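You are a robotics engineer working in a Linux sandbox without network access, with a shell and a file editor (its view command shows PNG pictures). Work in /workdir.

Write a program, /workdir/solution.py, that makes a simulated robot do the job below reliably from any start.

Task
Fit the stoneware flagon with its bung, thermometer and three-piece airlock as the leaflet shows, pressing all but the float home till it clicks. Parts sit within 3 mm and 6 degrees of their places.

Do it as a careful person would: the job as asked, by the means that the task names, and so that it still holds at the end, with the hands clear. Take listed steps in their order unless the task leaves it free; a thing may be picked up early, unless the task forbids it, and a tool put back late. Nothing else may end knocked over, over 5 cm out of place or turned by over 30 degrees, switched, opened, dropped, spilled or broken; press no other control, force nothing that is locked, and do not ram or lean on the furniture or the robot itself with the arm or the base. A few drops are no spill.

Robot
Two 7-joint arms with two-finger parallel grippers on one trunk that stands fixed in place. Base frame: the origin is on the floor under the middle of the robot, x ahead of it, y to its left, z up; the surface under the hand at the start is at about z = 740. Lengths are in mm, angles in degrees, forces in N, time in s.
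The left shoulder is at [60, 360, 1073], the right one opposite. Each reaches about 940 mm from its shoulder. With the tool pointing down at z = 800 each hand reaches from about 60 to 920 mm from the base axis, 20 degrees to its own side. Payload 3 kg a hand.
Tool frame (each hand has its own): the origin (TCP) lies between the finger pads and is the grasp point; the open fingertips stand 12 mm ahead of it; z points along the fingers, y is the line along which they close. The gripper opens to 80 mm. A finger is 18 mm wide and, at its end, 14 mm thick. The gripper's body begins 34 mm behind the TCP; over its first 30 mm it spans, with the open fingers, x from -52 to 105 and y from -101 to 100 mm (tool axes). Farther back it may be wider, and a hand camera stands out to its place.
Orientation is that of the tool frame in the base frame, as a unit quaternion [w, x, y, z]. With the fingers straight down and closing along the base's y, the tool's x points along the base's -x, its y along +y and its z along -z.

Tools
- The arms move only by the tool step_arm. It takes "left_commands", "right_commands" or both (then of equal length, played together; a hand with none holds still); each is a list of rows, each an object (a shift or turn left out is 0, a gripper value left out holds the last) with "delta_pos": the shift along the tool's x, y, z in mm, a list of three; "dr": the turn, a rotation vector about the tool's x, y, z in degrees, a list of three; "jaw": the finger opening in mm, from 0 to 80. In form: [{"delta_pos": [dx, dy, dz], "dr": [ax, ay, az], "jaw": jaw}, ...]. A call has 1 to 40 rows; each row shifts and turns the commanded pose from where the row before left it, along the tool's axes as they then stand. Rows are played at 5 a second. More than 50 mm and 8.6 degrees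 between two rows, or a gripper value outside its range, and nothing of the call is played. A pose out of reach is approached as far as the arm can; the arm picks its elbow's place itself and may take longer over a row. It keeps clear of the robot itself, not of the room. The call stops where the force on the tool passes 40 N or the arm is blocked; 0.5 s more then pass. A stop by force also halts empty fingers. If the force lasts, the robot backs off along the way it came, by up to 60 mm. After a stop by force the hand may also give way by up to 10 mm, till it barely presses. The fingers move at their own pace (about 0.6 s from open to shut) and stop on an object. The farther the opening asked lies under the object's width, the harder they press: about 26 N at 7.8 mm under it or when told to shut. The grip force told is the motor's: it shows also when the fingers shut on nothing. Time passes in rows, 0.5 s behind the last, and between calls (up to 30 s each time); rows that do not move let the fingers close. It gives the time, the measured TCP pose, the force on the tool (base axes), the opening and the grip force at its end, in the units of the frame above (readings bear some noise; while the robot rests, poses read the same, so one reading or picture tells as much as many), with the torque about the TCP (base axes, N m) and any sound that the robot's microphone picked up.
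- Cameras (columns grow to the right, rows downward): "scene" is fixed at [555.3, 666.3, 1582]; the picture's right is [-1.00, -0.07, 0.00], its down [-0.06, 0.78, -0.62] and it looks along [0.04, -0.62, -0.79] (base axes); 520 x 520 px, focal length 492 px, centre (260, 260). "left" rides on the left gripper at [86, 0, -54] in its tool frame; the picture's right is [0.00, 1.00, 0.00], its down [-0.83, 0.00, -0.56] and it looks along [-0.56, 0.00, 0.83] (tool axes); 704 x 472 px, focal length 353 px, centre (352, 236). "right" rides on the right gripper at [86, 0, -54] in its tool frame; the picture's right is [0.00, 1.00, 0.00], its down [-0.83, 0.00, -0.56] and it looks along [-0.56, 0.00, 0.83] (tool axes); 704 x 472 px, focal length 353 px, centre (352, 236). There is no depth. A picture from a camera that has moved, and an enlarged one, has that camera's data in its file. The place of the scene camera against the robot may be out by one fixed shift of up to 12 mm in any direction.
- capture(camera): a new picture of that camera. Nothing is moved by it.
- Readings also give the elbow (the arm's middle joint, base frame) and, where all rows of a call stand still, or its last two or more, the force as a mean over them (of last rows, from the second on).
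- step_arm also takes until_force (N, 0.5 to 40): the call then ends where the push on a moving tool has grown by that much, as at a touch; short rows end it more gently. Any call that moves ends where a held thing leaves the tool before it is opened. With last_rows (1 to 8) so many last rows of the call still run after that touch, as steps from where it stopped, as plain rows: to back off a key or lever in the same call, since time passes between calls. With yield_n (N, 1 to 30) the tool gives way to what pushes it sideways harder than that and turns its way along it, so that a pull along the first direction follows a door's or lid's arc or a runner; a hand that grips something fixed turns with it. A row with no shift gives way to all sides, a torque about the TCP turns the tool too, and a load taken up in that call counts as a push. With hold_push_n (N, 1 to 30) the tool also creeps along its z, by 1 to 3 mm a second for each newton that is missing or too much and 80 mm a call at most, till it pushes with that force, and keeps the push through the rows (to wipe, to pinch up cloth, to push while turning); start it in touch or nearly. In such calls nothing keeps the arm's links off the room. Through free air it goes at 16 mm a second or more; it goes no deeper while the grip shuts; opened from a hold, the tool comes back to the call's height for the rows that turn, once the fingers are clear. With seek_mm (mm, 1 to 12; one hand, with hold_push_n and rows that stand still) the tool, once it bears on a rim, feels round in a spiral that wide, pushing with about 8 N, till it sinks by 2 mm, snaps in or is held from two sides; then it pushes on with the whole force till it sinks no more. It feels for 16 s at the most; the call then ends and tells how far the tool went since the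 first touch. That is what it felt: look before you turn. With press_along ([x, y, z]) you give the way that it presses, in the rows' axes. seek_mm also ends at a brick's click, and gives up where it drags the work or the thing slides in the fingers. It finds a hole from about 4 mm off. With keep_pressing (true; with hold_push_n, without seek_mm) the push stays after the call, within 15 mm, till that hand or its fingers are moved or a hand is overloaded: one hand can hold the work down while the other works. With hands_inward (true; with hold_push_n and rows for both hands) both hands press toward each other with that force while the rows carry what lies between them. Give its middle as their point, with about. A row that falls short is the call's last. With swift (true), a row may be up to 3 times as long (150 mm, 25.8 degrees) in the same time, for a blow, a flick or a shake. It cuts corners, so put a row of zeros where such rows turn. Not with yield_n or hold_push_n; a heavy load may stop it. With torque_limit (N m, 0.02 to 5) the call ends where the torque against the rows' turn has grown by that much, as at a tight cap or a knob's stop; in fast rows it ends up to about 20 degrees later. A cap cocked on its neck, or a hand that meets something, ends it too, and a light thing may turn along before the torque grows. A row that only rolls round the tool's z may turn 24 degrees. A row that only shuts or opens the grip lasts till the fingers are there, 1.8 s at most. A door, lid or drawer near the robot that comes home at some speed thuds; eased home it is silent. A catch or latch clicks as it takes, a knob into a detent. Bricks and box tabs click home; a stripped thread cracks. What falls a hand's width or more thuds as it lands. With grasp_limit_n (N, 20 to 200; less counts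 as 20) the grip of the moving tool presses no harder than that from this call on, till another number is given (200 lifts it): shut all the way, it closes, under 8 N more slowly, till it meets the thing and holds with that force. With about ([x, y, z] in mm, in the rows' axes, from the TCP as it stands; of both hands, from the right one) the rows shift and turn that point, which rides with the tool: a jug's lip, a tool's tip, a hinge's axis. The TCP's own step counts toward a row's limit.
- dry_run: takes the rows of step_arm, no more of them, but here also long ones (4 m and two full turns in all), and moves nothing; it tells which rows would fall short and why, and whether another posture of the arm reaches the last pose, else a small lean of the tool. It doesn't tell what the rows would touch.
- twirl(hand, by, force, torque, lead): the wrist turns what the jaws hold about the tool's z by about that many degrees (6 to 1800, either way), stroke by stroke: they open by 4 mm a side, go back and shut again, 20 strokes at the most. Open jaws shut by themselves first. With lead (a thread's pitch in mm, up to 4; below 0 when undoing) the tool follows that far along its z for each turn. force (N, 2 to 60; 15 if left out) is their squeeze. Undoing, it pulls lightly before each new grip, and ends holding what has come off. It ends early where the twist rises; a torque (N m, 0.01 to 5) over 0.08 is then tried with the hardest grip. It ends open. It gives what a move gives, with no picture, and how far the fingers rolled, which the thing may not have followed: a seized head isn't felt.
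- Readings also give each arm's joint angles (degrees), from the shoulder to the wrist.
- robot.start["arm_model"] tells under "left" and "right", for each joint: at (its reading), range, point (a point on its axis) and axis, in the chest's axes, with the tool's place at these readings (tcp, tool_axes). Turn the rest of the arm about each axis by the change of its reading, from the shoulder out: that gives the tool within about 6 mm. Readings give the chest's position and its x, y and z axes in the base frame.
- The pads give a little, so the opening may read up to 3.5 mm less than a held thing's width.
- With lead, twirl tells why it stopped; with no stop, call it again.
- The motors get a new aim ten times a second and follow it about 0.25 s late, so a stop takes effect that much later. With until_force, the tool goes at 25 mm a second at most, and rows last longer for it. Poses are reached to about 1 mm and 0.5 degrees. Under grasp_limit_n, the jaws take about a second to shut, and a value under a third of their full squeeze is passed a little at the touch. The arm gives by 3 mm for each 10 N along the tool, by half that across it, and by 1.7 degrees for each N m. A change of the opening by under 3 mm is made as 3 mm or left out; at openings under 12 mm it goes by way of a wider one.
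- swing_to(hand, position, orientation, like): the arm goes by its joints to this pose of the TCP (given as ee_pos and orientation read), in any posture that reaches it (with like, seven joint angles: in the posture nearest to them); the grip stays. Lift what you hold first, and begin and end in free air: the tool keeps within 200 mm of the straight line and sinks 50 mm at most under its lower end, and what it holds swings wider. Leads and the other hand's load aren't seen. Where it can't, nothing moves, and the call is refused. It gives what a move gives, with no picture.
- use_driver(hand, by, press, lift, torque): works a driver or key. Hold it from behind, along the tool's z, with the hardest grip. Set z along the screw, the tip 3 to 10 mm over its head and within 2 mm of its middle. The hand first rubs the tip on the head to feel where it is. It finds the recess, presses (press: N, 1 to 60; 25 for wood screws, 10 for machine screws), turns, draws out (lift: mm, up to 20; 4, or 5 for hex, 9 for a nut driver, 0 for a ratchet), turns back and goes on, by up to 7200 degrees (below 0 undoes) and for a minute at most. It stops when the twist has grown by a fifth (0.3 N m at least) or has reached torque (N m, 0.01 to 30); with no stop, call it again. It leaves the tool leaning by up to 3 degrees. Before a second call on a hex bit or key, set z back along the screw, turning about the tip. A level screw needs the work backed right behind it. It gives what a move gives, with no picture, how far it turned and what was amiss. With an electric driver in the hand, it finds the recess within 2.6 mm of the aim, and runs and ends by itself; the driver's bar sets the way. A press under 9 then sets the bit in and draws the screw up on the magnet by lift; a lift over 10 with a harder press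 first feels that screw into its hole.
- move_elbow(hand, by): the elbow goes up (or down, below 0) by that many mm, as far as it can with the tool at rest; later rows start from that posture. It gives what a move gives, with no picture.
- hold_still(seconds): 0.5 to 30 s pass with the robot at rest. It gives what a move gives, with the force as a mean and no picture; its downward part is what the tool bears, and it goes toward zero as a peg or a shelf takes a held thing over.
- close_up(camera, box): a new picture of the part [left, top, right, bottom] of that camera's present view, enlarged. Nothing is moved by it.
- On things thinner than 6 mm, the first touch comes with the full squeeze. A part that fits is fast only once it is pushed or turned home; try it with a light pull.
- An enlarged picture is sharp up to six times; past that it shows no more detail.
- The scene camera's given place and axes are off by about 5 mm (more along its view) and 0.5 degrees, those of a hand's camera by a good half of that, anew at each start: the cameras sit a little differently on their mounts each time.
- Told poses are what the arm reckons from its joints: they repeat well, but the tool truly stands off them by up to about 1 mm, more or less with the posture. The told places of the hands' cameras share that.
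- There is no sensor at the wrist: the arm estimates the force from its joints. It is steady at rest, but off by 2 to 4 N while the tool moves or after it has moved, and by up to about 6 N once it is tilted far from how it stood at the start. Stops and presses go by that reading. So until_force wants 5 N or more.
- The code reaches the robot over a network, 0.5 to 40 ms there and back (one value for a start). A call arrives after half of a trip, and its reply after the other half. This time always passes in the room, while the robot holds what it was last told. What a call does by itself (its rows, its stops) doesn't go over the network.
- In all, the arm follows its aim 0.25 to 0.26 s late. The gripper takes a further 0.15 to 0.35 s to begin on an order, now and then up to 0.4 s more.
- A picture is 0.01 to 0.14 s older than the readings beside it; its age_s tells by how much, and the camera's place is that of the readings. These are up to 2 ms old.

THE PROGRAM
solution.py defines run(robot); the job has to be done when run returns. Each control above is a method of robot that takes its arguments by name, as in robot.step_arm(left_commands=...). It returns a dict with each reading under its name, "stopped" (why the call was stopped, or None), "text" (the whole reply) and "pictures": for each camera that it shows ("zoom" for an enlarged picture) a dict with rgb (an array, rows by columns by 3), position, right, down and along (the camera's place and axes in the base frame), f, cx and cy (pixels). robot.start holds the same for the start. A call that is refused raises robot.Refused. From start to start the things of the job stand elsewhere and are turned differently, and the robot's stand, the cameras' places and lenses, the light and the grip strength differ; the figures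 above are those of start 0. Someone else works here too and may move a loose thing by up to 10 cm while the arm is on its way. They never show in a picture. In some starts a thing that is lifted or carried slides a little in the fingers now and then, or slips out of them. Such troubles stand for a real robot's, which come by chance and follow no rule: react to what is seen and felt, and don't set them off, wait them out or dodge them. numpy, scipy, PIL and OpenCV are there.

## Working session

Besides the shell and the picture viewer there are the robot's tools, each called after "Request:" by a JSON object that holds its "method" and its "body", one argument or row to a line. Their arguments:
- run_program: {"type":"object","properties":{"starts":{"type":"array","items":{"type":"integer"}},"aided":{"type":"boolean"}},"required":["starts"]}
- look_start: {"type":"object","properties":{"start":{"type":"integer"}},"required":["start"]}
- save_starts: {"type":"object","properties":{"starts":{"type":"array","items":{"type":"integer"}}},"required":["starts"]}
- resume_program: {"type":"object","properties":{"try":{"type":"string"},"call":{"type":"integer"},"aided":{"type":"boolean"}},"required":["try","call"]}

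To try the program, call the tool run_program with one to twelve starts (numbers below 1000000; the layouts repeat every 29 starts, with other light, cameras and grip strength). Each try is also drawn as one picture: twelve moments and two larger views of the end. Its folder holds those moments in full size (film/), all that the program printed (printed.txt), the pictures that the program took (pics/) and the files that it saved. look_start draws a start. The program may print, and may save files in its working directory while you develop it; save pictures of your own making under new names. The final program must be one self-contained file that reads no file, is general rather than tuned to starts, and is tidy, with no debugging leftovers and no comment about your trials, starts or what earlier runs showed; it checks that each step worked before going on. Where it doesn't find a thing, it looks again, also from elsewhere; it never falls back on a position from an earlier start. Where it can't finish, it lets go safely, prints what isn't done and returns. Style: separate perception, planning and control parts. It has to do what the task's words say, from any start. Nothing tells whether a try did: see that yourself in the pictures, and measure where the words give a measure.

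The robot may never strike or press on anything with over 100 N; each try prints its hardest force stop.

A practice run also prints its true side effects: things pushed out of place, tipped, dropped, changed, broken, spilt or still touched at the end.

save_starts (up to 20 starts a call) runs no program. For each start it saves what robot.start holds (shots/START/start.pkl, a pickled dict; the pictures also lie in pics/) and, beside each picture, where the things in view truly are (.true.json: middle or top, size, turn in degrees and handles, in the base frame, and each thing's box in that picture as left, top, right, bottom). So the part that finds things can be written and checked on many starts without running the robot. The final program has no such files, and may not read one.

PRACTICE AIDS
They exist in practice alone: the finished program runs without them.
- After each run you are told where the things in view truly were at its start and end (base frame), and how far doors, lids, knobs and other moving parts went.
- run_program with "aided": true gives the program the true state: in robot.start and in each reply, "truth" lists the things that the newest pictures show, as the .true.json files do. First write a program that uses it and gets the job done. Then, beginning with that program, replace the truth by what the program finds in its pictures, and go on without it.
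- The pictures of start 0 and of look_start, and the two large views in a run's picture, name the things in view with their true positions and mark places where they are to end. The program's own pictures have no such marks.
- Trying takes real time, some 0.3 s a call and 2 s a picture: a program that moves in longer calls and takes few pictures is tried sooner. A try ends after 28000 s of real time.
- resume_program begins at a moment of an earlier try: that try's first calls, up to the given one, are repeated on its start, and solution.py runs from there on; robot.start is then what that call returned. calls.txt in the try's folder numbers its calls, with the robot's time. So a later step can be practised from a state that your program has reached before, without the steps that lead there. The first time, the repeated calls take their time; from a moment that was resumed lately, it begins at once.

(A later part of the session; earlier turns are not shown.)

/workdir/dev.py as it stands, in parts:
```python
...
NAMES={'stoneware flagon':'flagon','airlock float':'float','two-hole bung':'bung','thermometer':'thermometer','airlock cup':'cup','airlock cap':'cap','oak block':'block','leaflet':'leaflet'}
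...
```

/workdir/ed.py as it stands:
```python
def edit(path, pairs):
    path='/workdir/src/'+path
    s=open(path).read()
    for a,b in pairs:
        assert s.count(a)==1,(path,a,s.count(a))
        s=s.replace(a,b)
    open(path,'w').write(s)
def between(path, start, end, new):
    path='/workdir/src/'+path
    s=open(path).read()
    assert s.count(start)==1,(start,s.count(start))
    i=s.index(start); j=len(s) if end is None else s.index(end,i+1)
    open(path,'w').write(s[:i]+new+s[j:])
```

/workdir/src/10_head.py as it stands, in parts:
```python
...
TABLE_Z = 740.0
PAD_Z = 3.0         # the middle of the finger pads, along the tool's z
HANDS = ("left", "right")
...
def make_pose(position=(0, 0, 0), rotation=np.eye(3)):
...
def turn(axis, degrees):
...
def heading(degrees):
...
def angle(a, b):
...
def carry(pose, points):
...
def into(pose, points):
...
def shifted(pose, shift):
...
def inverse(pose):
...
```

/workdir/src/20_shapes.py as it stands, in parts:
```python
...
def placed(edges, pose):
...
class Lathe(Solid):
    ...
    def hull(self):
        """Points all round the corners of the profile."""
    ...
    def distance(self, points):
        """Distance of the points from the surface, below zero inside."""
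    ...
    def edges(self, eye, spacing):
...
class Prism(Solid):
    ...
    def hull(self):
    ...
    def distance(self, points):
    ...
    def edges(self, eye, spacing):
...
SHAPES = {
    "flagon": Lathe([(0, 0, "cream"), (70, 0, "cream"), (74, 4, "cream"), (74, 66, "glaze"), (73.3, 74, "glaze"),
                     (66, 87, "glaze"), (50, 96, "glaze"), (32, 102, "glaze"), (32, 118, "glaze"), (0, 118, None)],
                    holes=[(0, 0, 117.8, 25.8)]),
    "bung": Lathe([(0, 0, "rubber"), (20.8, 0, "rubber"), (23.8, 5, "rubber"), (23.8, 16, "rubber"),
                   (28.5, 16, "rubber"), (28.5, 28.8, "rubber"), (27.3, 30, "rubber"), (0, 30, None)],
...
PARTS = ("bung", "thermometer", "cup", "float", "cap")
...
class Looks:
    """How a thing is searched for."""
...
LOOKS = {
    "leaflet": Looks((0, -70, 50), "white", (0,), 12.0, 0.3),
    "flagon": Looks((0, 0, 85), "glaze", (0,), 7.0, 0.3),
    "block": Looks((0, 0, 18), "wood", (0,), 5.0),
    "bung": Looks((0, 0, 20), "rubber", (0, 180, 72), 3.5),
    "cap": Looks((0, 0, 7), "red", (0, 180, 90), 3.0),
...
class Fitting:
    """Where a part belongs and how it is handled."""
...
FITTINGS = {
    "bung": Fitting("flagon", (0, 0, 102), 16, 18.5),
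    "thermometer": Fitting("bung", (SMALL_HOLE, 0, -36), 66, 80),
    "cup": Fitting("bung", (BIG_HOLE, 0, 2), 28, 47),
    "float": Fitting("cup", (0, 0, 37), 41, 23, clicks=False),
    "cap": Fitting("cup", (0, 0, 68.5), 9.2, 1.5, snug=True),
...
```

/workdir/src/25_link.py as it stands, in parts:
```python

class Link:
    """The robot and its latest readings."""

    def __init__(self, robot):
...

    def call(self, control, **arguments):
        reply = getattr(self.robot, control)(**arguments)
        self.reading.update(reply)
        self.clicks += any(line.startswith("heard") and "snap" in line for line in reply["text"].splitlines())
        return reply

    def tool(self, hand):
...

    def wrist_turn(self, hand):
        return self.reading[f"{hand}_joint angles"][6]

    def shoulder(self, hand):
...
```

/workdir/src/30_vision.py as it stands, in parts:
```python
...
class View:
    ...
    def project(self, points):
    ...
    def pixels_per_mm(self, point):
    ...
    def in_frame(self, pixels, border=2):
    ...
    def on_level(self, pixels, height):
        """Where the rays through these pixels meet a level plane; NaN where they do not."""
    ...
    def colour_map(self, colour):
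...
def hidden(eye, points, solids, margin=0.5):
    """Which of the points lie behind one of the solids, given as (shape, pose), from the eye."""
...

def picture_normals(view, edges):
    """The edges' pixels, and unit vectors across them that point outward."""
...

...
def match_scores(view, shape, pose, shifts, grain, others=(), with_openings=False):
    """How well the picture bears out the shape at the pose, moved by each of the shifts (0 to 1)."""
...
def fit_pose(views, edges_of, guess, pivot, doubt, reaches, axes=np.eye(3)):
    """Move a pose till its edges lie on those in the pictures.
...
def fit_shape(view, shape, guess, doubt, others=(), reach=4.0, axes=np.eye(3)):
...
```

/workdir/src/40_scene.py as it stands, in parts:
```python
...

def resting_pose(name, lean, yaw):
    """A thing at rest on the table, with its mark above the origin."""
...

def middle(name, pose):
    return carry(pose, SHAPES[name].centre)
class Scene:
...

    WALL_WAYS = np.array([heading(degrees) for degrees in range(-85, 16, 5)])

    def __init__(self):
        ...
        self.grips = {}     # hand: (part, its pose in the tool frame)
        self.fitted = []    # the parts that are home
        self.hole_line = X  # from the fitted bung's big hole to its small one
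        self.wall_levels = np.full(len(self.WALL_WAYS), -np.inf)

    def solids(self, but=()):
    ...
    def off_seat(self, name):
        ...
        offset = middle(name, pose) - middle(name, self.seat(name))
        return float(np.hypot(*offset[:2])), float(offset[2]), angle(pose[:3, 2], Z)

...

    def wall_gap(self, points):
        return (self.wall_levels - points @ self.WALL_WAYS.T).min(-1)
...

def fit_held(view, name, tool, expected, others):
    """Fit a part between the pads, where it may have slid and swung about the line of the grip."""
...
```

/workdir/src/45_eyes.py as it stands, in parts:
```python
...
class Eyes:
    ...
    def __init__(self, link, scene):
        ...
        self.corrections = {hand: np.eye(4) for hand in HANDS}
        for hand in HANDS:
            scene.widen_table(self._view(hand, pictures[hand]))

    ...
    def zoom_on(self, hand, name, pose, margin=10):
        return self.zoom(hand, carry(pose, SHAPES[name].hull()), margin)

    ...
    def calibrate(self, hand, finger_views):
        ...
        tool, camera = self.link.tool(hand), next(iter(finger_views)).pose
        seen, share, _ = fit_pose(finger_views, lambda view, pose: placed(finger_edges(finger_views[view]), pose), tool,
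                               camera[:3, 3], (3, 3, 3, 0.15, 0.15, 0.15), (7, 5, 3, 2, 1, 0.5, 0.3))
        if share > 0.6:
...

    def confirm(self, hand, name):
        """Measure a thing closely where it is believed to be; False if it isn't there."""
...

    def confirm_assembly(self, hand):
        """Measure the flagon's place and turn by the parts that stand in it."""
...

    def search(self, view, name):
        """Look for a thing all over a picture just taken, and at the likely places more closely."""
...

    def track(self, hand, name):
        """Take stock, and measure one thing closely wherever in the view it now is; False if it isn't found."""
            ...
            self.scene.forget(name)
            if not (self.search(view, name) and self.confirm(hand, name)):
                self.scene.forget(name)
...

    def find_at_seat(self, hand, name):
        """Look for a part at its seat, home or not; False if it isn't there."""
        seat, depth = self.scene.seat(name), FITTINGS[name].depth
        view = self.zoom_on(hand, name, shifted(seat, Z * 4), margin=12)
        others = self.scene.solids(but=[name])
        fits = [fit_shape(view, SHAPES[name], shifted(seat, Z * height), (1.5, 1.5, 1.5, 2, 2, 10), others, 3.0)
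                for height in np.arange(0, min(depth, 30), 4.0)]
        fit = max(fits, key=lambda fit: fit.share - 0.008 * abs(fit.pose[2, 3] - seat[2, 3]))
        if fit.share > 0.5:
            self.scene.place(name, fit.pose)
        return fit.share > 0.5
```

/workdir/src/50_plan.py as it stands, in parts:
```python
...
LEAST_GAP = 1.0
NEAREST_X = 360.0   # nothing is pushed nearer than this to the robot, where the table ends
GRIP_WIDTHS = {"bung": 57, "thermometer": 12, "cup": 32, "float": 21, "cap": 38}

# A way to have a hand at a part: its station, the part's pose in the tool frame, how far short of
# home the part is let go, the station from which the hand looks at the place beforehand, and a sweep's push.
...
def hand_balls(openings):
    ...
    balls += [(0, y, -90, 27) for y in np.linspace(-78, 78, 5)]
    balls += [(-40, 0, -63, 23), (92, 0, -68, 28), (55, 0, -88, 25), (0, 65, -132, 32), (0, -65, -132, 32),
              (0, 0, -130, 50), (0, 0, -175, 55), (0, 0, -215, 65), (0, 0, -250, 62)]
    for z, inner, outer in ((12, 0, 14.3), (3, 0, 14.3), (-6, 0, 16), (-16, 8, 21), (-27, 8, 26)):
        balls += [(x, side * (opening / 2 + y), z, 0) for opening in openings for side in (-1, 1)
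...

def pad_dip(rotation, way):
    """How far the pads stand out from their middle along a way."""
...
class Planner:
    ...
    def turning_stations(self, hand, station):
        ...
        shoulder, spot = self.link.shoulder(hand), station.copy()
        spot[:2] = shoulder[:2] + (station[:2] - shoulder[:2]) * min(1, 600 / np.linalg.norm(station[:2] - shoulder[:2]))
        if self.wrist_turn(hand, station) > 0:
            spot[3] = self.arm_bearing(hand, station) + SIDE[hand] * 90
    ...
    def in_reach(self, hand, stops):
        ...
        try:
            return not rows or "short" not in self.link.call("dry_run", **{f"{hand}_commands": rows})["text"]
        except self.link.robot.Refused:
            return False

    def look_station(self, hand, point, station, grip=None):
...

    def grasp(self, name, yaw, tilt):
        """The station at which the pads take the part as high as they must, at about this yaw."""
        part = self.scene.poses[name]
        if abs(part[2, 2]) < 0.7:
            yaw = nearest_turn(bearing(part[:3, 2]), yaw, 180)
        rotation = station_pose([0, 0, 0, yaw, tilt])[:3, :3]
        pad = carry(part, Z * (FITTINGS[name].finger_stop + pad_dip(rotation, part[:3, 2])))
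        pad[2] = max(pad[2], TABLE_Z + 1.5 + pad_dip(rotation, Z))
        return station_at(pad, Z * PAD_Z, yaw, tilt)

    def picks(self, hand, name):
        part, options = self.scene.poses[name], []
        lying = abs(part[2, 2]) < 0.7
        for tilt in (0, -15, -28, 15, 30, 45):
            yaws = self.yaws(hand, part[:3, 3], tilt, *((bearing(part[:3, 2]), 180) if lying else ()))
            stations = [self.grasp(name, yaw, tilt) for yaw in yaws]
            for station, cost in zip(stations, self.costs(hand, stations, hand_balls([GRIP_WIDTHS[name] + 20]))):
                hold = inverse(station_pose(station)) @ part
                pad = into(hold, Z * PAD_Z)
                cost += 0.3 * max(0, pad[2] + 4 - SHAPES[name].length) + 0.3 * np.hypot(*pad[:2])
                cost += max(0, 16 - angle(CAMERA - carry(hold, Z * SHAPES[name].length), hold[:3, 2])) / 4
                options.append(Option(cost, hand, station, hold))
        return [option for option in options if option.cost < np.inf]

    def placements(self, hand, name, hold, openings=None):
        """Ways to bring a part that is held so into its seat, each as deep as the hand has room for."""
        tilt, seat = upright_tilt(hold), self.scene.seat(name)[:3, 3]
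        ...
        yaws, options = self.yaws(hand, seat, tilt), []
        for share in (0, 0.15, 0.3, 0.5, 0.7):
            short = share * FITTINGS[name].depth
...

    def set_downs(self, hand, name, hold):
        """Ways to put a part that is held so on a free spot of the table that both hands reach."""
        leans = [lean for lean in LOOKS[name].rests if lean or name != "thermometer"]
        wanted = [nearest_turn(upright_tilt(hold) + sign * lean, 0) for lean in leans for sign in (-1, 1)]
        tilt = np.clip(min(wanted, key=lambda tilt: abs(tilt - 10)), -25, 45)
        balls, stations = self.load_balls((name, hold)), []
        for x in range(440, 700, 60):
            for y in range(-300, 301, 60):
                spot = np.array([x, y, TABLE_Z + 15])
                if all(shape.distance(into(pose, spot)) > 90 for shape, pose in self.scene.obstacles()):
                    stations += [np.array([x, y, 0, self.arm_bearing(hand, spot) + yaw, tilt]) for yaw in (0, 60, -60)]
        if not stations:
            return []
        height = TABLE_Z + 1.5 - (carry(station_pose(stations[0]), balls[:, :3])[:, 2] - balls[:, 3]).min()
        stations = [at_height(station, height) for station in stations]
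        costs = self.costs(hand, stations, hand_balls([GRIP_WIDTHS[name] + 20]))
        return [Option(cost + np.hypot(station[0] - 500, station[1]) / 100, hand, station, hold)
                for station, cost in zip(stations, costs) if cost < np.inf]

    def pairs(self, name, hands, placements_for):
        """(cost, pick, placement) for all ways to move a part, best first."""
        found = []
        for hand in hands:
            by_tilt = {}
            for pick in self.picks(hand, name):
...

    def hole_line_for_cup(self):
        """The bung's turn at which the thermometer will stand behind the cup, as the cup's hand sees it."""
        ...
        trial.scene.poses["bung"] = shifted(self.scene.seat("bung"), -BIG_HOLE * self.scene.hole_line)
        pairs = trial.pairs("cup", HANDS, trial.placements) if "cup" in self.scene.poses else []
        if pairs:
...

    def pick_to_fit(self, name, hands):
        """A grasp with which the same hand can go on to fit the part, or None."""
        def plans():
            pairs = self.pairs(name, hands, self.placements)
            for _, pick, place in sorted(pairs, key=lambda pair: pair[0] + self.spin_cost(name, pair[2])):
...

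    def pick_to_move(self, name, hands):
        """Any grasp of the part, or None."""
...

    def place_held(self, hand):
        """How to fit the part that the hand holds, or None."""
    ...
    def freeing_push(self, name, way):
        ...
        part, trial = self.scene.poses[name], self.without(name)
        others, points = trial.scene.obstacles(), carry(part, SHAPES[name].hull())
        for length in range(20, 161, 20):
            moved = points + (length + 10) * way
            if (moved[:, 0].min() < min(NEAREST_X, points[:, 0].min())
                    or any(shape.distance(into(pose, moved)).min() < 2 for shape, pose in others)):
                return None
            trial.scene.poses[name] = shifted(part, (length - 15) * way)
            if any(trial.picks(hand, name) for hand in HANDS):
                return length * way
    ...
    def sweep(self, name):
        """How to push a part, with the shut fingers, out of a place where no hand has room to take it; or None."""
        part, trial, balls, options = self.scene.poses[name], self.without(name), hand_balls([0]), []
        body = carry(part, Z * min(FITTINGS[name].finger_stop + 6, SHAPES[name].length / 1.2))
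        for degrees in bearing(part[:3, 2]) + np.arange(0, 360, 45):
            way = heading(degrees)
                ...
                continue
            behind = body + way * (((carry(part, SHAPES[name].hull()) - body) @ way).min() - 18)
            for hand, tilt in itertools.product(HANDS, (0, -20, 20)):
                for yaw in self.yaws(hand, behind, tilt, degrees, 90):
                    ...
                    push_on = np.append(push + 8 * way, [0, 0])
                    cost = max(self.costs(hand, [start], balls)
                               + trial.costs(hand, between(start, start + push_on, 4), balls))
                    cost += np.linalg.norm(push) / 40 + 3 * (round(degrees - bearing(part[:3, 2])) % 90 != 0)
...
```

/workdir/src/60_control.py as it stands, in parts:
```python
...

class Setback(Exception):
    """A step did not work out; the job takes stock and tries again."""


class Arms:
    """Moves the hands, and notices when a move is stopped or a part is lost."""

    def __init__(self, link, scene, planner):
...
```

```bash
cd /workdir && cp -r src src_bak1 && python3 - <<'E'
from ed import *
edit('20_shapes.py',[('"bung": Looks((0, 0, 20), "rubber", (0, 180, 72), 3.5),','"bung": Looks((0, 0, 20), "rubber", (0, 180, 68, 90), 3.5),')])
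edit('25_link.py',[('''class Link:
    """The robot and its latest readings."""
''','''class Setback(Exception):
    """A step did not work out; the job takes stock and tries again."""


class Link:
    """The robot and its latest readings."""
'''),
('''        reply = getattr(self.robot, control)(**arguments)
''','''        try:
            reply = getattr(self.robot, control)(**arguments)
        except self.robot.Refused as refusal:
            raise Setback(f"{control} was refused: {refusal}") from refusal
'''),
('''    def wrist_turn(self, hand):
        return self.reading[f"{hand}_joint angles"][6]
''','''    def joints(self, hand):
        return self.reading[f"{hand}_joint angles"]
''')])
edit('30_vision.py',[('''def picture_normals(view, edges):''','''def share_in_view(view, shape, pose, others):
    """How much of a solid's outline lies in the picture and clear of the other solids."""
    points = carry(pose, shape.edges(into(pose, view.eye), shape.size / 8).points)
    shown = view.in_frame(view.project(points)) & ~hidden(view.eye, points, others + view.screens)
    return float(shown.mean()) if len(points) > 5 else 0.0


def picture_normals(view, edges):''')])
between('40_scene.py','def resting_pose(','def middle(','''def resting_pose(name, lean, yaw, floor=TABLE_Z):
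    """A thing that bears on a level floor, with its mark above the origin."""
    rotation = turn(Z, yaw) @ turn(Y, lean)
    position = -rotation @ LOOKS[name].mark
    position[2] = floor - (SHAPES[name].hull() @ rotation[2]).min()
    if name == "thermometer" and lean == 0:
        position[2] += 4        # it stands in a blind hole of the block
    return make_pose(position, rotation)


def lean_of(pose):
    return angle(pose[:3, 2], Z)


def body(name, pose):
    return carry(pose, SHAPES[name].hull())


def at_rest(name, pose):
    """Whether a thing lies or stands on the table by itself."""
    lean = min(LOOKS[name].rests, key=lambda lean: abs(lean - lean_of(pose)))
    return abs(lean - lean_of(pose)) < 7 and abs(body(name, pose)[:, 2].min() - TABLE_Z) < 7


''')
edit('40_scene.py',[
('''    WALL_WAYS = np.array([heading(degrees) for degrees in range(-85, 16, 5)])
''','''    WAYS = np.array([heading(degrees) for degrees in range(-85, 275, 5)])
    WALLS = slice(0, 21)    # the ways in which a wall may stand at the table's edge
'''),
('''        self.fitted = []    # the parts that are home
''','''        self.fitted = []    # the parts that are home
        self.handled = []   # the parts that have been lifted; they may since have fallen anywhere
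'''),
('''        self.wall_levels = np.full(len(self.WALL_WAYS), -np.inf)
''','''        self.table_extents = np.full(len(self.WAYS), -np.inf)
'''),
('''float(offset[2]), angle(pose[:3, 2], Z)''','''float(offset[2]), lean_of(pose)'''),
])
between('40_scene.py','    def wall_gap(self','def fit_held(','''    def floor_under(self, point):
        """The height of the table, or of the block, under a hand's fingers at this point."""
        top = TABLE_Z + SHAPES["block"].corners[:, 1].max()
        on_block = "block" in self.poses and point[2] > top and SHAPES["block"].distance(
            into(self.poses["block"], [*point[:2], top])) < 15
        return top if on_block else TABLE_Z

    def edge_gap(self, points, ways=slice(None)):
        """How far within the table's edges the points lie."""
        return (self.table_extents[ways] - points @ self.WAYS[ways].T).min(-1)

    def gap_to_things(self, points, but):
        """For each point, its distance from the nearest thing."""
        return np.min([shape.distance(into(pose, points)) for shape, pose in self.solids(but)]
                      + [np.full(len(points), np.inf)], axis=0)

    def widen_table(self, view):
        """The table reaches at least as far as the picture shows its top."""
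        green = cv2.erode((view.colour_map("table") > 0.5).astype(np.uint8), np.ones((5, 5)))
        count, labels = cv2.connectedComponents(green)
        if count > 1:
            rows, columns = np.nonzero(labels == 1 + np.bincount(labels[labels > 0] - 1).argmax())
            points = view.on_level(np.stack([columns, rows], axis=1)[::7], TABLE_Z)
            self.table_extents = np.fmax(self.table_extents, np.fmax.reduce(points @ self.WAYS.T))

    def marked_spots(self, view, name, height, propped):
        """Clusters of places at this height where the picture shows the thing's colour and nothing known."""
        looks = LOOKS[name]
        grid = np.stack(np.meshgrid(np.arange(150, 1200, looks.grain), np.arange(-850, 850, looks.grain),
                                    [height], indexing="ij"), axis=-1)[:, :, 0]
        pixels = view.project(grid)
        marked = view.in_frame(pixels)
        columns, rows = np.round(pixels[marked]).astype(int).T
        marked[marked] = cv2.dilate(view.colour_map(looks.colour), np.ones((3, 3)))[rows, columns] > 0.5
        marked[marked] = self.edge_gap(grid[marked]) > 0
        if propped:
            marked[marked] = self.gap_to_things(grid[marked], [name, "leaflet"]) < SHAPES[name].length + 10
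        marked[marked] = ~hidden(view.eye, grid[marked], self.solids(but=self.group(name)) + view.screens, 2.0)
        count, labels = cv2.connectedComponents(cv2.dilate(marked.astype(np.uint8), np.ones((3, 3))))
        clusters = sorted((grid[marked & (labels == label)] for label in range(1, count)), key=len, reverse=True)
        return [cluster[::1 + len(cluster) // 700] for cluster in clusters[:4 if propped else 8]]

    def stances(self, name, propped):
        """The leans and floor heights at which a thing is searched for: at rest, or borne by other things."""
        if not propped:
            return [(lean, TABLE_Z) for lean in LOOKS[name].rests]
        stances = list(itertools.product(range(0, 181, 15), (TABLE_Z, TABLE_Z + 30)))
        if FITTINGS[name].host in self.poses:
            stances += itertools.product((0, 15, 30, 45, 90, 180), [self.entrance(name)[2] - 8])
        return stances

    def candidates(self, view, name, propped):
        """Poses at which the picture may show the thing, best first, each with its score."""
        shape, looks, found = SHAPES[name], LOOKS[name], []
        others = self.solids(but=[name]) + view.screens
        for lean, floor in self.stances(name, propped):
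            yaws = [0] if isinstance(shape, Lathe) and lean % 180 == 0 else range(0, 360, 12 if propped else 8)
            poses = [resting_pose(name, lean, yaw, floor) for yaw in yaws]
            for spots in self.marked_spots(view, name, carry(poses[0], looks.mark)[2], propped):
                centre = spots.mean(axis=0)
                tried = [shifted(pose, centre * [1, 1, 0]) for pose in poses]
                scores = np.array([match_scores(view, shape, pose, spots - centre, looks.grain, others)
                                   for pose in tried])
                k, spot = np.unravel_index(scores.argmax(), scores.shape)
                found.append((scores[k, spot], shifted(tried[k], spots[spot] - centre)))
        return sorted(found, key=lambda pair: -pair[0])

    def is_plausible(self, view, name, pose):
        """Whether enough of a part shows to trust its fit, and it neither hovers nor lies within another thing."""
        if name not in PARTS:
            return True
        points = body(name, pose)
        gap = self.gap_to_things(np.vstack([points, (points + points.mean(axis=0)) / 2]), [name]).min()
        borne = at_rest(name, pose) or (gap < 15 and points[:, 2].min() > TABLE_Z - 10)
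        return borne and share_in_view(view, SHAPES[name], pose, self.solids(but=[name])) > 0.55

    def is_gone(self, view, name):
        """Whether the picture shows the thing's place well, but not the thing."""
        shape, pose, others = SHAPES[name], self.poses[name], self.solids(but=[name])
        if share_in_view(view, shape, pose, others) < 0.5:
            return False
        shifts = LOOKS[name].grain * np.array([0 * X, X, -X, Y, -Y])
        return match_scores(view, shape, pose, shifts, LOOKS[name].grain, others + view.screens).max() < 0.15


def fit_loose(view, name, guess, others, propped=False):
    """Fit a thing that no hand holds: at a known height if it rests on the table, else free to all sides."""
    lean = 3.0 if name == "thermometer" or abs(guess[2, 2]) < 0.9 else 0.05
    doubt = (15,) * 6 if propped else (8, 8, 0.05 + lean / 3, lean, lean, 10)
    guesses = [guess]
    if name == "float":     # its ends look alike, so it is also tried end for end
        guesses.append(guess @ make_pose(Z * SHAPES[name].length, turn(X, 180)))
    return max((fit_shape(view, SHAPES[name], pose, doubt, others, reach=(2 if propped else 1.5) * LOOKS[name].grain)
                for pose in guesses), key=support)


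''')
between('45_eyes.py','    def confirm(self, hand, name):','    def confirm_assembly','''    def confirm(self, hand, name, leeway=0.0):
        """Measure a thing closely where it is believed to be; False if it isn't there."""
        guess, others = self.scene.poses[name], self.scene.solids(but=[name])
        if name == "flagon" and self.scene.fitted:
            return self.confirm_assembly(hand)
        fit = fit_loose(self.zoom_on(hand, name, guess), name, guess, others, not at_rest(name, guess))
        found = fit.share > LOOKS[name].good - leeway
        if found:
            self.scene.place(name, fit.pose)
        return found

''')
between('45_eyes.py','    def search(self, view, name):','    def track(','''    def search(self, view, name, propped=False):
        """Look for a thing all over a picture just taken, and at the likely places more closely."""
        others = self.scene.solids(but=[name])
        guesses = [pose for score, pose in self.scene.candidates(view, name, propped)[:12] if score > 0.35]
        for _ in range(3):
            if not guesses:
                break
            close = self.zoom_on(view.hand, name, guesses[0], margin=25)
            here = [np.linalg.norm(view.project(middle(name, pose)) - view.project(middle(name, guesses[0])))
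                    < (SHAPES[name].size + 15) * view.pixels_per_mm(middle(name, pose)) for pose in guesses]
            fits = [fit_loose(close, name, guess, others, propped) for guess in itertools.compress(guesses, here)]
            fits = [fit for fit in fits
                    if fit.share > LOOKS[name].good and self.scene.is_plausible(view, name, fit.pose)]
            if fits:
                self.scene.place(name, max(fits, key=lambda fit: fit.share).pose)
                return True
            guesses = [guess for guess, near in zip(guesses, here) if not near]
        return False

    def find(self, view, name):
        """Look for a thing on the table, and for a part that may have fallen also in its seat and on other things."""
        if self.search(view, name):
            return True
        return name in self.scene.handled and (self.find_at_seat(view.hand, name) or self.search(view, name, True))

    def take_stock(self, hand):
        """Forget the things that are no longer where they were, and search for all that are missing."""
        view = self.wide(hand)
        for name in LOOKS:
            if name in self.scene.poses and name not in self.scene.fitted and self.scene.is_gone(view, name):
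                self.scene.forget(name)
        for name in self.scene.missing():
            self.find(view, name)
        return view

''')
edit('45_eyes.py',[('if not (self.search(view, name) and self.confirm(hand, name)):','if not (self.find(view, name) and self.confirm(hand, name)):'),
('return self.zoom(hand, carry(pose, SHAPES[name].hull()), margin)','return self.zoom(hand, body(name, pose), margin)'),
('''        seen, share, _ = fit_pose(finger_views, lambda view, pose: placed(finger_edges(finger_views[view]), pose), tool,
                               camera[:3, 3], (3, 3, 3, 0.15, 0.15, 0.15), (7, 5, 3, 2, 1, 0.5, 0.3))''',
'''        seen, share, _ = fit_pose(finger_views, lambda view, pose: placed(finger_edges(finger_views[view]), pose),
                                  tool, camera[:3, 3], (3, 3, 3, 0.15, 0.15, 0.15), (7, 5, 3, 2, 1, 0.5, 0.3))''')])
between('45_eyes.py','    def find_at_seat(',None,'''    def find_at_seat(self, hand, name):
        """Look for a part upright in its seat, home or not; False if it isn't there."""
        fitting = FITTINGS[name]
        if fitting.host not in self.scene.poses or (fitting.host in PARTS and fitting.host not in self.scene.fitted):
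            return False
        seat, others = self.scene.seat(name), self.scene.solids(but=[name])
        view = self.zoom_on(hand, name, shifted(seat, Z * 4), margin=12)
        # A part without a catch falls all the way, and only its top shows then.
        heights, play, good = (np.arange(0, fitting.depth, 4.0), 1.5, 0.5) if fitting.clicks else ([0], 0.1, 0.38)
        fits = [fit_shape(view, SHAPES[name], shifted(seat, Z * height), (1.5, 1.5, play, 2, 2, 10), others, 3.0)
                for height in heights]
        fit = max(fits, key=lambda fit: fit.share - 0.008 * abs(fit.pose[2, 3] - seat[2, 3]))
        found = fit.share > good and fit.count > 25
        if found:
            self.scene.place(name, fit.pose)
        return found
''')
E
grep -n "wall_gap\|wrist_turn(hand)\|fit_resting\|fit_either" src/*.py
```

```text
src/50_plan.py:111:        near = self.arm_bearing(hand, tool[:3, 3]) + SIDE[hand] * self.link.wrist_turn(hand)
src/50_plan.py:147:        columns = [centres[..., 2] - TABLE_Z, self.scene.wall_gap(centres)]
```

```bash
cd /workdir && python3 - <<'E'
from ed import *
edit('20_shapes.py',[('"float": Fitting("cup", (0, 0, 37), 41, 23, clicks=False),','"float": Fitting("cup", (0, 0, 37), 41, 26, clicks=False),')])
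edit('50_plan.py',[
('self.link.wrist_turn(hand)','self.link.joints(hand)[6]'),
('self.scene.wall_gap(centres)','self.scene.edge_gap(centres, Scene.WALLS)'),
('''NEAREST_X = 360.0   # nothing is pushed nearer than this to the robot, where the table ends
''',''),
('''GRIP_WIDTHS = {"bung": 57, "thermometer": 12, "cup": 32, "float": 21, "cap": 38}
''','''GRIP_WIDTHS = {"bung": 57, "thermometer": 12, "cup": 32, "float": 21, "cap": 38}
LOW_TILTS = (-35, 55)   # the tilts between which the hand can work just above the table
'''),
('''    balls += [(-40, 0, -63, 23), (92, 0, -68, 28), (55, 0, -88, 25), (0, 65, -132, 32), (0, -65, -132, 32),
              (0, 0, -130, 50), (0, 0, -175, 55), (0, 0, -215, 65), (0, 0, -250, 62)]
''','''    balls += [(-45, y, z, 9) for y in (-14, 0, 14) for z in (-53, -64, -75)]
    balls += [(x, y, z, 7) for x, z in ((82, -62), (95, -54), (104, -67), (91, -76)) for y in (-9, 9)]
    balls += [(70, 0, -80, 12), (50, 0, -90, 14), (0, 65, -132, 32), (0, -65, -132, 32)]
    balls += [(0, 0, z, 50) for z in np.linspace(-135, -260, 5)]
'''),
('''        spot[:2] = shoulder[:2] + (station[:2] - shoulder[:2]) * min(1, 600 / np.linalg.norm(station[:2] - shoulder[:2]))
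''','''        outward = station[:2] - shoulder[:2]
        spot[:2] = shoulder[:2] + outward * min(1, 600 / np.linalg.norm(outward))
'''),
('''        try:
            return not rows or "short" not in self.link.call("dry_run", **{f"{hand}_commands": rows})["text"]
        except self.link.robot.Refused:
''','''        try:
            return not rows or "short" not in self.link.call("dry_run", **{f"{hand}_commands": rows})["text"]
        except Setback:
'''),
('''        for share in (0, 0.15, 0.3, 0.5, 0.7):''','''        for share in (0, 0.15, 0.3, 0.42, 0.55, 0.7):'''),
('''            if (moved[:, 0].min() < min(NEAREST_X, points[:, 0].min())
                    or any(shape.distance(into(pose, moved)).min() < 2 for shape, pose in others)):
''','''            if (self.scene.edge_gap(moved).min() < min(80, self.scene.edge_gap(points).min())
                    or self.scene.gap_to_things(moved, [name]).min() < 2):
'''),
('''        others, points = trial.scene.obstacles(), carry(part, SHAPES[name].hull())
''','''        points = body(name, part)
'''),
('''        body = carry(part, Z * min(FITTINGS[name].finger_stop + 6, SHAPES[name].length / 1.2))
''','''        waist = carry(part, Z * min(FITTINGS[name].finger_stop + 6, SHAPES[name].length / 1.2))
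'''),
('''            behind = body + way * (((carry(part, SHAPES[name].hull()) - body) @ way).min() - 18)
''','''            behind = waist + way * (((body(name, part) - waist) @ way).min() - 18)
'''),
])
between('50_plan.py','    def grasp(self, name, yaw, tilt):','    def placements(','''    def grasp(self, name, yaw, tilt):
        """The station at which the pads take the part as high as they must, at about this yaw."""
        part = self.scene.poses[name]
        if is_leaning(part):
            yaw = nearest_turn(bearing(part[:3, 2]), yaw, 180)
        rotation = station_pose([0, 0, 0, yaw, tilt])[:3, :3]
        pad = carry(part, Z * (FITTINGS[name].finger_stop + pad_dip(rotation, part[:3, 2])))
        pad[2] = max(pad[2], self.scene.floor_under(middle(name, part)) + 1.5 + pad_dip(rotation, Z))
        station = station_at(pad, Z * PAD_Z, yaw, tilt)
        return at_height(station, max(station[2], lowest_height(station, hand_balls([0]))))

    def picks(self, hand, name):
        part, length, options = self.scene.poses[name], SHAPES[name].length, []
        for tilt in (0, -15, -28, 15, 30, 45) + (LOW_TILTS if lean_of(part) > 135 else ()):
            yaws = self.yaws(hand, part[:3, 3], tilt, *((bearing(part[:3, 2]), 180) if is_leaning(part) else ()))
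            stations = [self.grasp(name, yaw, tilt) for yaw in yaws]
            for station, cost in zip(stations, self.costs(hand, stations, hand_balls([GRIP_WIDTHS[name] + 20]))):
                hold = inverse(station_pose(station)) @ part
                pad = into(hold, Z * PAD_Z)
                cost += 0.3 * max(0, pad[2] + 4 - length, 4 - pad[2]) + 0.3 * np.hypot(*pad[:2])
                cost += max(0, 16 - angle(CAMERA - carry(hold, Z * length), hold[:3, 2])) / 4
                if cost < np.inf and np.hypot(*pad[:2]) < 9:
                    options.append(Option(cost, hand, station, hold))
        return options

''')
between('50_plan.py','    def set_downs(','    def pairs(','''    def set_downs(self, hand, name, hold):
        """Ways to put a part that is held so on a free spot that both hands reach, upright or else on its side."""
        def merit(lean, wanted):
            return 3 * (lean > 0) + abs(wanted - np.clip(wanted, *LOW_TILTS)) / 3 + abs(wanted - 10) / 50

        leans = [lean for lean in LOOKS[name].rests if lean < 135 and (lean or name != "thermometer")]
        rests = [(lean, nearest_turn(upright_tilt(hold) + sign * lean, 0)) for lean in leans for sign in (-1, 1)]
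        rest = min(rests, key=lambda rest: merit(*rest))
        spots = np.array([[x, y, TABLE_Z + 15] for x in range(440, 700, 60) for y in range(-300, 301, 60)])
        spots = spots[(self.scene.gap_to_things(spots, [name]) > 90) & (self.scene.edge_gap(spots) > 120)]
        stations = [np.array([*spot, self.arm_bearing(hand, spot) + SIDE[hand] * yaw, np.clip(rest[1], *LOW_TILTS)])
                    for spot in spots for yaw in (0, 60, -60)]
        if not stations:
            return []
        height = lowest_height(stations[0], self.load_balls((name, hold)))
        stations = [at_height(station, height) for station in stations]
        costs = self.costs(hand, stations, hand_balls([GRIP_WIDTHS[name] + 20]))
        return [Option(cost + merit(*rest) + np.hypot(station[0] - 500, station[1]) / 100, hand, station, hold)
                for station, cost in zip(stations, costs) if cost < np.inf]

''')
edit('50_plan.py',[
('''def pad_dip(rotation, way):''','''def lowest_height(station, balls):
    """The height of a station at which the balls just clear the table."""
    return TABLE_Z + 1.5 - (carry(station_pose(at_height(station, 0)), balls[:, :3])[:, 2] - balls[:, 3]).min()


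def is_leaning(pose):
    return 8 < lean_of(pose) < 172


def pad_dip(rotation, way):'''),
('''    def pairs(self, name, hands, placements_for):''','''    def pairs(self, name, placements_for):'''),
('''        for hand in hands:
            by_tilt = {}''','''        for hand in HANDS:
            by_tilt = {}'''),
('trial.pairs("cup", HANDS, trial.placements)','trial.pairs("cup", trial.placements)'),
('''    def pick_to_fit(self, name, hands):''','''    def pick_to_fit(self, name):'''),
('self.pairs(name, hands, self.placements)','self.pairs(name, self.placements)'),
])
between('50_plan.py','    def pick_to_move(','    def place_held(','''    def pick_to_move(self, name):
        """A grasp with which the part can be put down where and as it is easier to take, or None."""
        def plans():
            planned = set()
            for _, pick, place in self.pairs(name, self.without(name).set_downs):
                if id(pick) not in planned:
                    planned.add(id(pick))
                    looking = self.with_look(pick, name)
                    yield looking, [(looking.look, None), (pick.station, None), (place.station, (name, pick.hold))]
        return self.first_in_reach(plans())

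    def soon_hemmed_in(self):
        """The parts that can be taken now, but hardly or not at all once those before them are fitted."""
        def ease(planner, name):
            return min((pick.cost for hand in HANDS for pick in planner.picks(hand, name)), default=np.inf)

        later, names = self.without(None), []
        for name in PARTS[len(self.scene.fitted):]:
            if name in self.scene.poses and ease(later, name) > ease(self, name) + 5:
                names.append(name)
            later.scene.poses[name] = later.scene.seat(name)
        return names

''')
E
cat > t29.py <<'E'
from dev import *
class L:
    def __init__(s,r): s.reading=r
    tool=Link.tool; opening=Link.opening; joints=Link.joints; shoulder=Link.shoulder
def load(path):
    st=pickle.load(open(path,'rb')); sc=Scene(); 
    sc.__dict__.update(st['scene'])
    if 'wall_levels' in st['scene']:
        sc.table_extents=np.full(72,1500.); sc.table_extents[:21]=sc.wall_levels; sc.table_extents[53]=-300
    return st,sc,Planner(L(st['reading']),sc)
if __name__=='__main__':
    st,sc,pl=load('runs/024_start10/state0033_bung.pkl')
    sc.poses['float']=make_pose([804,-133,740])
    for tag,p in (('start',pl),('late',load('runs/024_start10/state0188_float.pkl')[2])):
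        p.scene.poses['float']=make_pose([804,-133,740])
        ps=sorted((k for h in HANDS for k in p.picks(h,'float')),key=lambda k:k.cost)
        print(tag,len(ps),[(round(k.cost,1),k.hand,k.station[3:].tolist()) for k in ps[:5]])
    for run in sorted(glob.glob('runs/02[34]_*')):
        st,sc,p=load(sorted(glob.glob(run+'/state*'))[0]); t=time.time()
        if run.endswith('10'): sc.poses['float']=make_pose([804,-133,740])
        sc.turn_holes(p.hole_line_for_cup())
        print(run,p.soon_hemmed_in(),round(time.time()-t,1))
E
python3 t29.py
```

```text
start 0 []
late 0 []
runs/023_start0 [] 1.4
runs/023_start1 [] 1.4
runs/023_start2 [] 1.2
runs/023_start5 [] 1.5
runs/023_start6 [] 1.7
runs/023_start7 [] 1.5
runs/024_start10 [] 1.4
runs/024_start11 [] 1.6
runs/024_start12 [] 1.3
runs/024_start13 [] 1.4
runs/024_start14 [] 1.7
runs/024_start15 [] 1.3
runs/024_start8 [] 1.6
runs/024_start9 [] 1.7
```

```bash
cd /workdir && cat > t30.py <<'E'
from t29 import *
for tag,f in (('start','state0033_bung.pkl'),('late','state0188_float.pkl')):
    st,sc,p=load('runs/024_start10/'+f); sc.poses['float']=make_pose([804,-133,740])
    names=['table','wall']+list(sc.poses)
    rows=[]
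    for hand in HANDS:
      for tilt in (0,-8,-15,-28,15,30,45):
        for yaw in p.yaws(hand,[804,-133,740],tilt):
            s=p.grasp('float',yaw,tilt); B=hand_balls([41]); g=p.gaps(hand,[s],B)[0]
            C,R=p.balls_at(hand,[s],B); k=g.argmin()
            who=''
            if k>1:
                d=SHAPES[names[k]].distance(into(sc.poses[names[k]],C[0]))-R; i=d.argmin(); who=B[i] if i<len(B) else f'forearm{i-len(B)}'
            rows.append((round(g.min(),1),hand,yaw,tilt,names[k],who,round(p.strain(hand,s),1)))
    print(tag)
    for r in sorted([r for r in rows if r[-1]<99],key=lambda r:-r[0])[:8]: print(' ',*r)
    for r in sorted([r for r in rows if r[-1]>99],key=lambda r:-r[0])[:3]: print('  X',*r)
E
python3 t30.py
```

```text
start
  1.2 right 150.0 -8 flagon [-45.  14. -53.   9.] 3.7
  -6.6 right 45.0 0 flagon [  0.   67.5 -55.   21. ] 1.9
  -7.7 right 150.0 0 flagon [-45.  14. -53.   9.] 3.0
  -7.7 right 135.0 -8 flagon [  0.  81. -55.  21.] 3.2
  -8.2 right 180.0 0 flagon [-45.   0. -53.   9.] 3.7
  -8.9 right 210.0 0 flagon [-45. -14. -53.   9.] 4.5
  -9.1 right 195.0 0 flagon [-45. -14. -53.   9.] 4.0
  -9.3 right 165.0 0 flagon [-45.  14. -53.   9.] 3.3
  X 10.2 left -15.0 30 float [  0.  -20.5   3.    0. ] inf
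  X 10.2 left 0.0 30 float [  0.  -20.5   3.    0. ] inf
  X 10.2 left 15.0 30 float [ 0.  20.5  3.   0. ] inf
late
  2.6 right 150.0 -8 flagon [-45.  14. -53.   9.] 3.7
  -4.3 right 135.0 -8 flagon [  0.  81. -55.  21.] 3.2
  -5.9 right 45.0 0 flagon [  0.   67.5 -55.   21. ] 1.9
  -6.5 right 150.0 0 flagon [-45.  14. -53.   9.] 3.0
  -6.8 right 180.0 0 flagon [-45.   0. -53.   9.] 3.7
  -7.2 right 210.0 0 flagon [-45. -14. -53.   9.] 4.5
  -7.7 right 195.0 0 flagon [-45. -14. -53.   9.] 4.0
  -7.8 right 165.0 0 flagon [-45.  14. -53.   9.] 3.3
  X 10.2 left -15.0 30 float [  0.  -20.5   3.    0. ] inf
  X 10.2 left 0.0 30 float [  0.  -20.5   3.    0. ] inf
  X 10.2 left 15.0 30 float [ 0.  20.5  3.   0. ] inf
```

```bash
cd /workdir && python3 - <<'E'
from ed import *
between('50_plan.py','    def grasp(self, name, yaw, tilt):','    def placements(','''    def grasp(self, name, yaw, tilt, short=0.0):
        """The station at which the pads take the part as high as they must and so much more, at about this yaw."""
        part = self.scene.poses[name]
        if is_leaning(part):
            yaw = nearest_turn(bearing(part[:3, 2]), yaw, 180)
        rotation = station_pose([0, 0, 0, yaw, tilt])[:3, :3]
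        pad = carry(part, Z * (FITTINGS[name].finger_stop + pad_dip(rotation, part[:3, 2])))
        pad[2] = max(pad[2], self.scene.floor_under(middle(name, part)) + 1.5 + pad_dip(rotation, Z)) + short
        station = station_at(pad, Z * PAD_Z, yaw, tilt)
        return at_height(station, max(station[2], lowest_height(station, SHUT_HAND)))

    def picks(self, name, closely=False):
        """The grasps that have room, from a coarse choice of stations or a close one."""
        part, length, options = self.scene.poses[name], SHAPES[name].length, []
        tilts = np.linspace(*LOW_TILTS, 16) if closely or lean_of(part) > 135 else (0, -15, -28, 15, 30, 45)
        spacing = (bearing(part[:3, 2]), 180) if is_leaning(part) else (0, 7.5 if closely else 15)
        balls = hand_balls([GRIP_WIDTHS[name] + 20])
        for hand, tilt, short in itertools.product(HANDS, tilts, (0, 4) if closely else (0,)):
            stations = [self.grasp(name, yaw, tilt, short) for yaw in self.yaws(hand, part[:3, 3], tilt, *spacing)]
            for station, cost in zip(stations, self.costs(hand, stations, balls)):
                hold = inverse(station_pose(station)) @ part
                pad = into(hold, Z * PAD_Z)
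                cost += 0.3 * max(0, pad[2] + 4 - length, 4 - pad[2]) + 0.3 * np.hypot(*pad[:2])
                cost += max(0, 16 - angle(CAMERA - carry(hold, Z * length), hold[:3, 2])) / 4
                if cost < np.inf and np.hypot(*pad[:2]) < 9:
                    options.append(Option(cost, hand, station, hold, short))
        return options

''')
between('50_plan.py','    def pairs(self','    def hole_line_for_cup','''    def pairs(self, name, placements_for, closely=False):
        """(cost, pick, placement) for all ways to move a part, best first."""
        found, known = [], {}
        for pick in self.picks(name, closely):
            key = pick.hand, round(upright_tilt(pick.hold) / 4), pick.short
            if key not in known:
                known[key] = placements_for(pick.hand, name, pick.hold)
            found += [(pick.cost + place.cost + abs(pick.station[3] - place.station[3]) / 200,
                       pick, place._replace(hold=pick.hold)) for place in known[key]]
        return sorted(found, key=lambda pair: pair[0])

''')
edit('50_plan.py',[
('''    def pick_to_fit(self, name):''','''    def pick_to_fit(self, name, closely):'''),
('''pairs = self.pairs(name, self.placements)''','''pairs = self.pairs(name, self.placements, closely)'''),
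('''    def pick_to_move(self, name):''','''    def pick_to_move(self, name, closely):'''),
('''self.without(name).set_downs):''','''self.without(name).set_downs, closely):'''),
('''for hand in HANDS for pick in planner.picks(hand, name))''','''for pick in planner.picks(name))'''),
('''if any(trial.picks(hand, name) for hand in HANDS):''','''if trial.picks(name):'''),
('''def lowest_height(''','''SHUT_HAND = hand_balls([0])


def lowest_height('''),
('''        part, trial, balls, options = self.scene.poses[name], self.without(name), hand_balls([0]), []
''','''        part, trial, options = self.scene.poses[name], self.without(name), []
'''),
('''                    cost = max(self.costs(hand, [start], balls)
                               + trial.costs(hand, between(start, start + push_on, 4), balls))''','''                    cost = max(self.costs(hand, [start], SHUT_HAND)
                               + trial.costs(hand, between(start, start + push_on, 4), SHUT_HAND))'''),
('''    def place_held(self, hand):''','''    def pick(self, name):
        """The best grasp of a part for fitting it, else one for moving it, else None."""
        plans = itertools.product((False, True), (self.pick_to_fit, self.pick_to_move))
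        return next(filter(None, (plan(name, closely) for closely, plan in plans)), None)

    def place_held(self, hand):'''),
])
E
python3 - <<'E'
import json,glob,numpy as np
from dev import NAMES
for s in range(20):
    T={}
    for f in glob.glob(f'/workdir/shots/{s}/pics/*.true.json'):
        d=json.load(open(f)); d=d if isinstance(d,list) else d.get('things',d)
        for t in d:
            if t['name'] in NAMES: T[NAMES[t['name']]]=t
    F=np.array(T['flagon']['centre'][:2])
    print(s,F,' '.join(f"{n[:3]}({T[n]['centre'][0]:.0f},{T[n]['centre'][1]:.0f})d{np.hypot(*(np.array(T[n]['centre'][:2])-F)):.0f}" for n in ('bung','thermometer','cup','float','cap','leaflet') if n in T))
E
```

```text
0 [636. -10.] bun(518,187)d230 the(788,-262)d294 cup(668,-186)d179 flo(776,-110)d172 cap(629,372)d382
1 [701. -81.] bun(701,174)d255 the(739,-358)d280 cup(522,-120)d183 flo(390,30)d330 cap(556,22)d178
2 [604. 107.] bun(641,317)d213 the(626,-115)d223 cup(746,-91)d244 flo(679,246)d158 cap(565,418)d313
3 [498.   5.] bun(691,85)d209 the(671,-217)d281 cup(546,-260)d269 flo(787,136)d317 cap(566,250)d254 lea(941,123)d458
4 [467.  16.] bun(707,84)d249 the(602,-287)d332 cup(725,-188)d329 flo(628,233)d270 cap(805,-36)d342
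5 [646.  18.] bun(664,259)d242 the(581,-201)d228 cup(811,-200)d273 flo(760,105)d143 cap(535,237)d246
6 [567. 176.] bun(747,267)d202 the(649,-295)d478 cup(560,-68)d244 flo(660,-37)d232 cap(691,-147)d346 lea(913,250)d354
7 [719. 209.] bun(502,20)d288 the(762,-315)d526 cup(705,-467)d676 flo(691,-214)d424 cap(561,231)d160
8 [730.  56.] bun(709,225)d170 the(769,-204)d263 cup(678,-130)d193 flo(621,139)d137 cap(564,211)d227
9 [721. -22.] bun(686,190)d215 the(773,-245)d229 cup(543,32)d186 flo(543,292)d361 cap(760,169)d195 lea(909,315)d386
10 [ 695. -138.] bun(655,-10)d134 the(863,-282)d221 cup(705,-407)d269 flo(804,-133)d109 cap(667,249)d388 lea(979,241)d474
11 [724. -43.] bun(633,164)d226 the(750,-267)d226 cup(512,-116)d224 flo(742,94)d138 cap(563,66)d194 lea(959,254)d379
12 [681.  75.] bun(708,282)d209 the(709,-239)d315 cup(820,-219)d325 flo(558,148)d143 cap(469,91)d213 lea(913,245)d288
13 [685.  62.] bun(442,68)d243 the(724,-287)d351 cup(553,-288)d374 flo(619,-79)d156 cap(528,229)d229
14 [730.  64.] bun(575,161)d183 the(753,-292)d357 cup(550,-207)d325 flo(707,236)d174 cap(783,341)d282
15 [739. 117.] bun(487,89)d254 the(722,-130)d248 cup(625,-145)d286 flo(570,275)d231 cap(516,421)d377 lea(835,442)d339
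16 [531. -69.] bun(615,135)d221 the(592,-396)d333 cup(689,49)d197 flo(617,64)d158 cap(743,172)d321
17 [468.  31.] bun(677,128)d230 the(712,-334)d439 cup(505,-201)d235 flo(710,-64)d260 cap(451,194)d164
18 [691.  69.] bun(687,253)d184 the(742,-283)d356 cup(588,-305)d388 flo(431,134)d268 cap(560,202)d187 lea(914,151)d238
19 [708. -23.] bun(561,-73)d155 the(709,-243)d220 cup(571,-187)d214 flo(585,190)d246 cap(506,81)d227
```

```bash
cd /workdir && cat > t31.py <<'E'
from t29 import *
import sys
rng=np.random.default_rng(int(sys.argv[1]))
Planner.in_reach=lambda s,h,stops: True
states=[sorted(glob.glob(r+'/state*'))[0] for r in sorted(glob.glob('runs/02[34]_*'))]
from collections import Counter
C=Counter()
for it in range(int(sys.argv[2])):
    st,sc,p=load(states[rng.integers(len(states))])
    if len(sc.poses)<8: continue
    name=['bung','cup','float','cap'][rng.integers(4)]
    F=sc.poses['flagon'][:3,3]
    for _ in range(200):
        pos=F+heading(rng.uniform(0,360))*rng.uniform(90,170)
        pose=shifted(resting_pose(name,90 if name=='cup' else 0,rng.uniform(0,360)),pos*[1,1,0])
        if pos[0]<850 and sc.gap_to_things(body(name,pose),[name]).min()>12: break
    else: continue
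    sc.poses[name]=pose; sc.turn_holes(p.hole_line_for_cup())
    early=name in p.soon_hemmed_in()
    for n in PARTS[:PARTS.index(name)]: sc.poses[n]=sc.seat(n); sc.fitted.append(n)
    t=time.time()
    res='fit' if p.pick_to_fit(name,False) else 'move' if p.pick_to_move(name,False) else 'fit-close' if p.pick_to_fit(name,True) else 'move-close' if p.pick_to_move(name,True) else 'sweep' if p.sweep(name) else 'NONE'
    C[res,early]+=1
    if res!='fit' or early: print(name,res,'early' if early else '',F[:2].round(),(pos-F)[:2].round(),round(time.time()-t,1),flush=True)
print(C)
E
(python3 t31.py 1 70 > v/mc1.txt 2>&1 & python3 t31.py 2 70 > v/mc2.txt 2>&1; wait); cat v/mc1.txt v/mc2.txt
```

```text
cup move  [681.  77.] [ -99. -119.] 0.2
cup sweep  [723. -43.] [-76. -94.] 0.8
float NONE  [684.  63.] [129.  14.] 6.7
cup move  [732.  64.] [  -1. -125.] 0.1
cap NONE  [722. -22.] [124.  21.] 8.5
float NONE  [741. 118.] [103.  22.] 8.2
cup move  [637. -10.] [-109.   65.] 0.1
cup move  [741. 118.] [-121.   62.] 0.2
cup sweep  [644.  18.] [-130.  -52.] 0.6
cup move  [681.  77.] [  50. -117.] 0.1
cup NONE  [684.  63.] [158. -54.] 0.7
cup NONE  [567. 176.] [-100.  -21.] 0.6
cup move  [637. -10.] [ 88. 102.] 0.1
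cap NONE  [ 699. -140.] [98. 69.] 7.3
Counter({('fit', False): 56, ('move', False): 6, ('NONE', False): 6, ('sweep', False): 2})
cup move  [723. -43.] [ -74. -113.] 0.1
cup sweep  [732.  64.] [ 45. 109.] 0.8
cup NONE  [681.  77.] [126. -94.] 0.8
cap NONE  [723. -43.] [110.  30.] 7.5
cap NONE  [644.  18.] [113.   9.] 4.9
cap fit-close  [723. -43.] [ -24. -106.] 1.8
cup NONE  [723. -43.] [96. 79.] 0.7
cap fit-close  [681.  77.] [112. -62.] 1.9
float fit-close  [735.  57.] [72. 76.] 1.9
cup move  [722. -22.] [-52. 140.] 0.1
cup sweep  [644.  18.] [106. 127.] 0.8
Counter({('fit', False): 59, ('NONE', False): 4, ('fit-close', False): 3, ('move', False): 2, ('sweep', False): 2})
```

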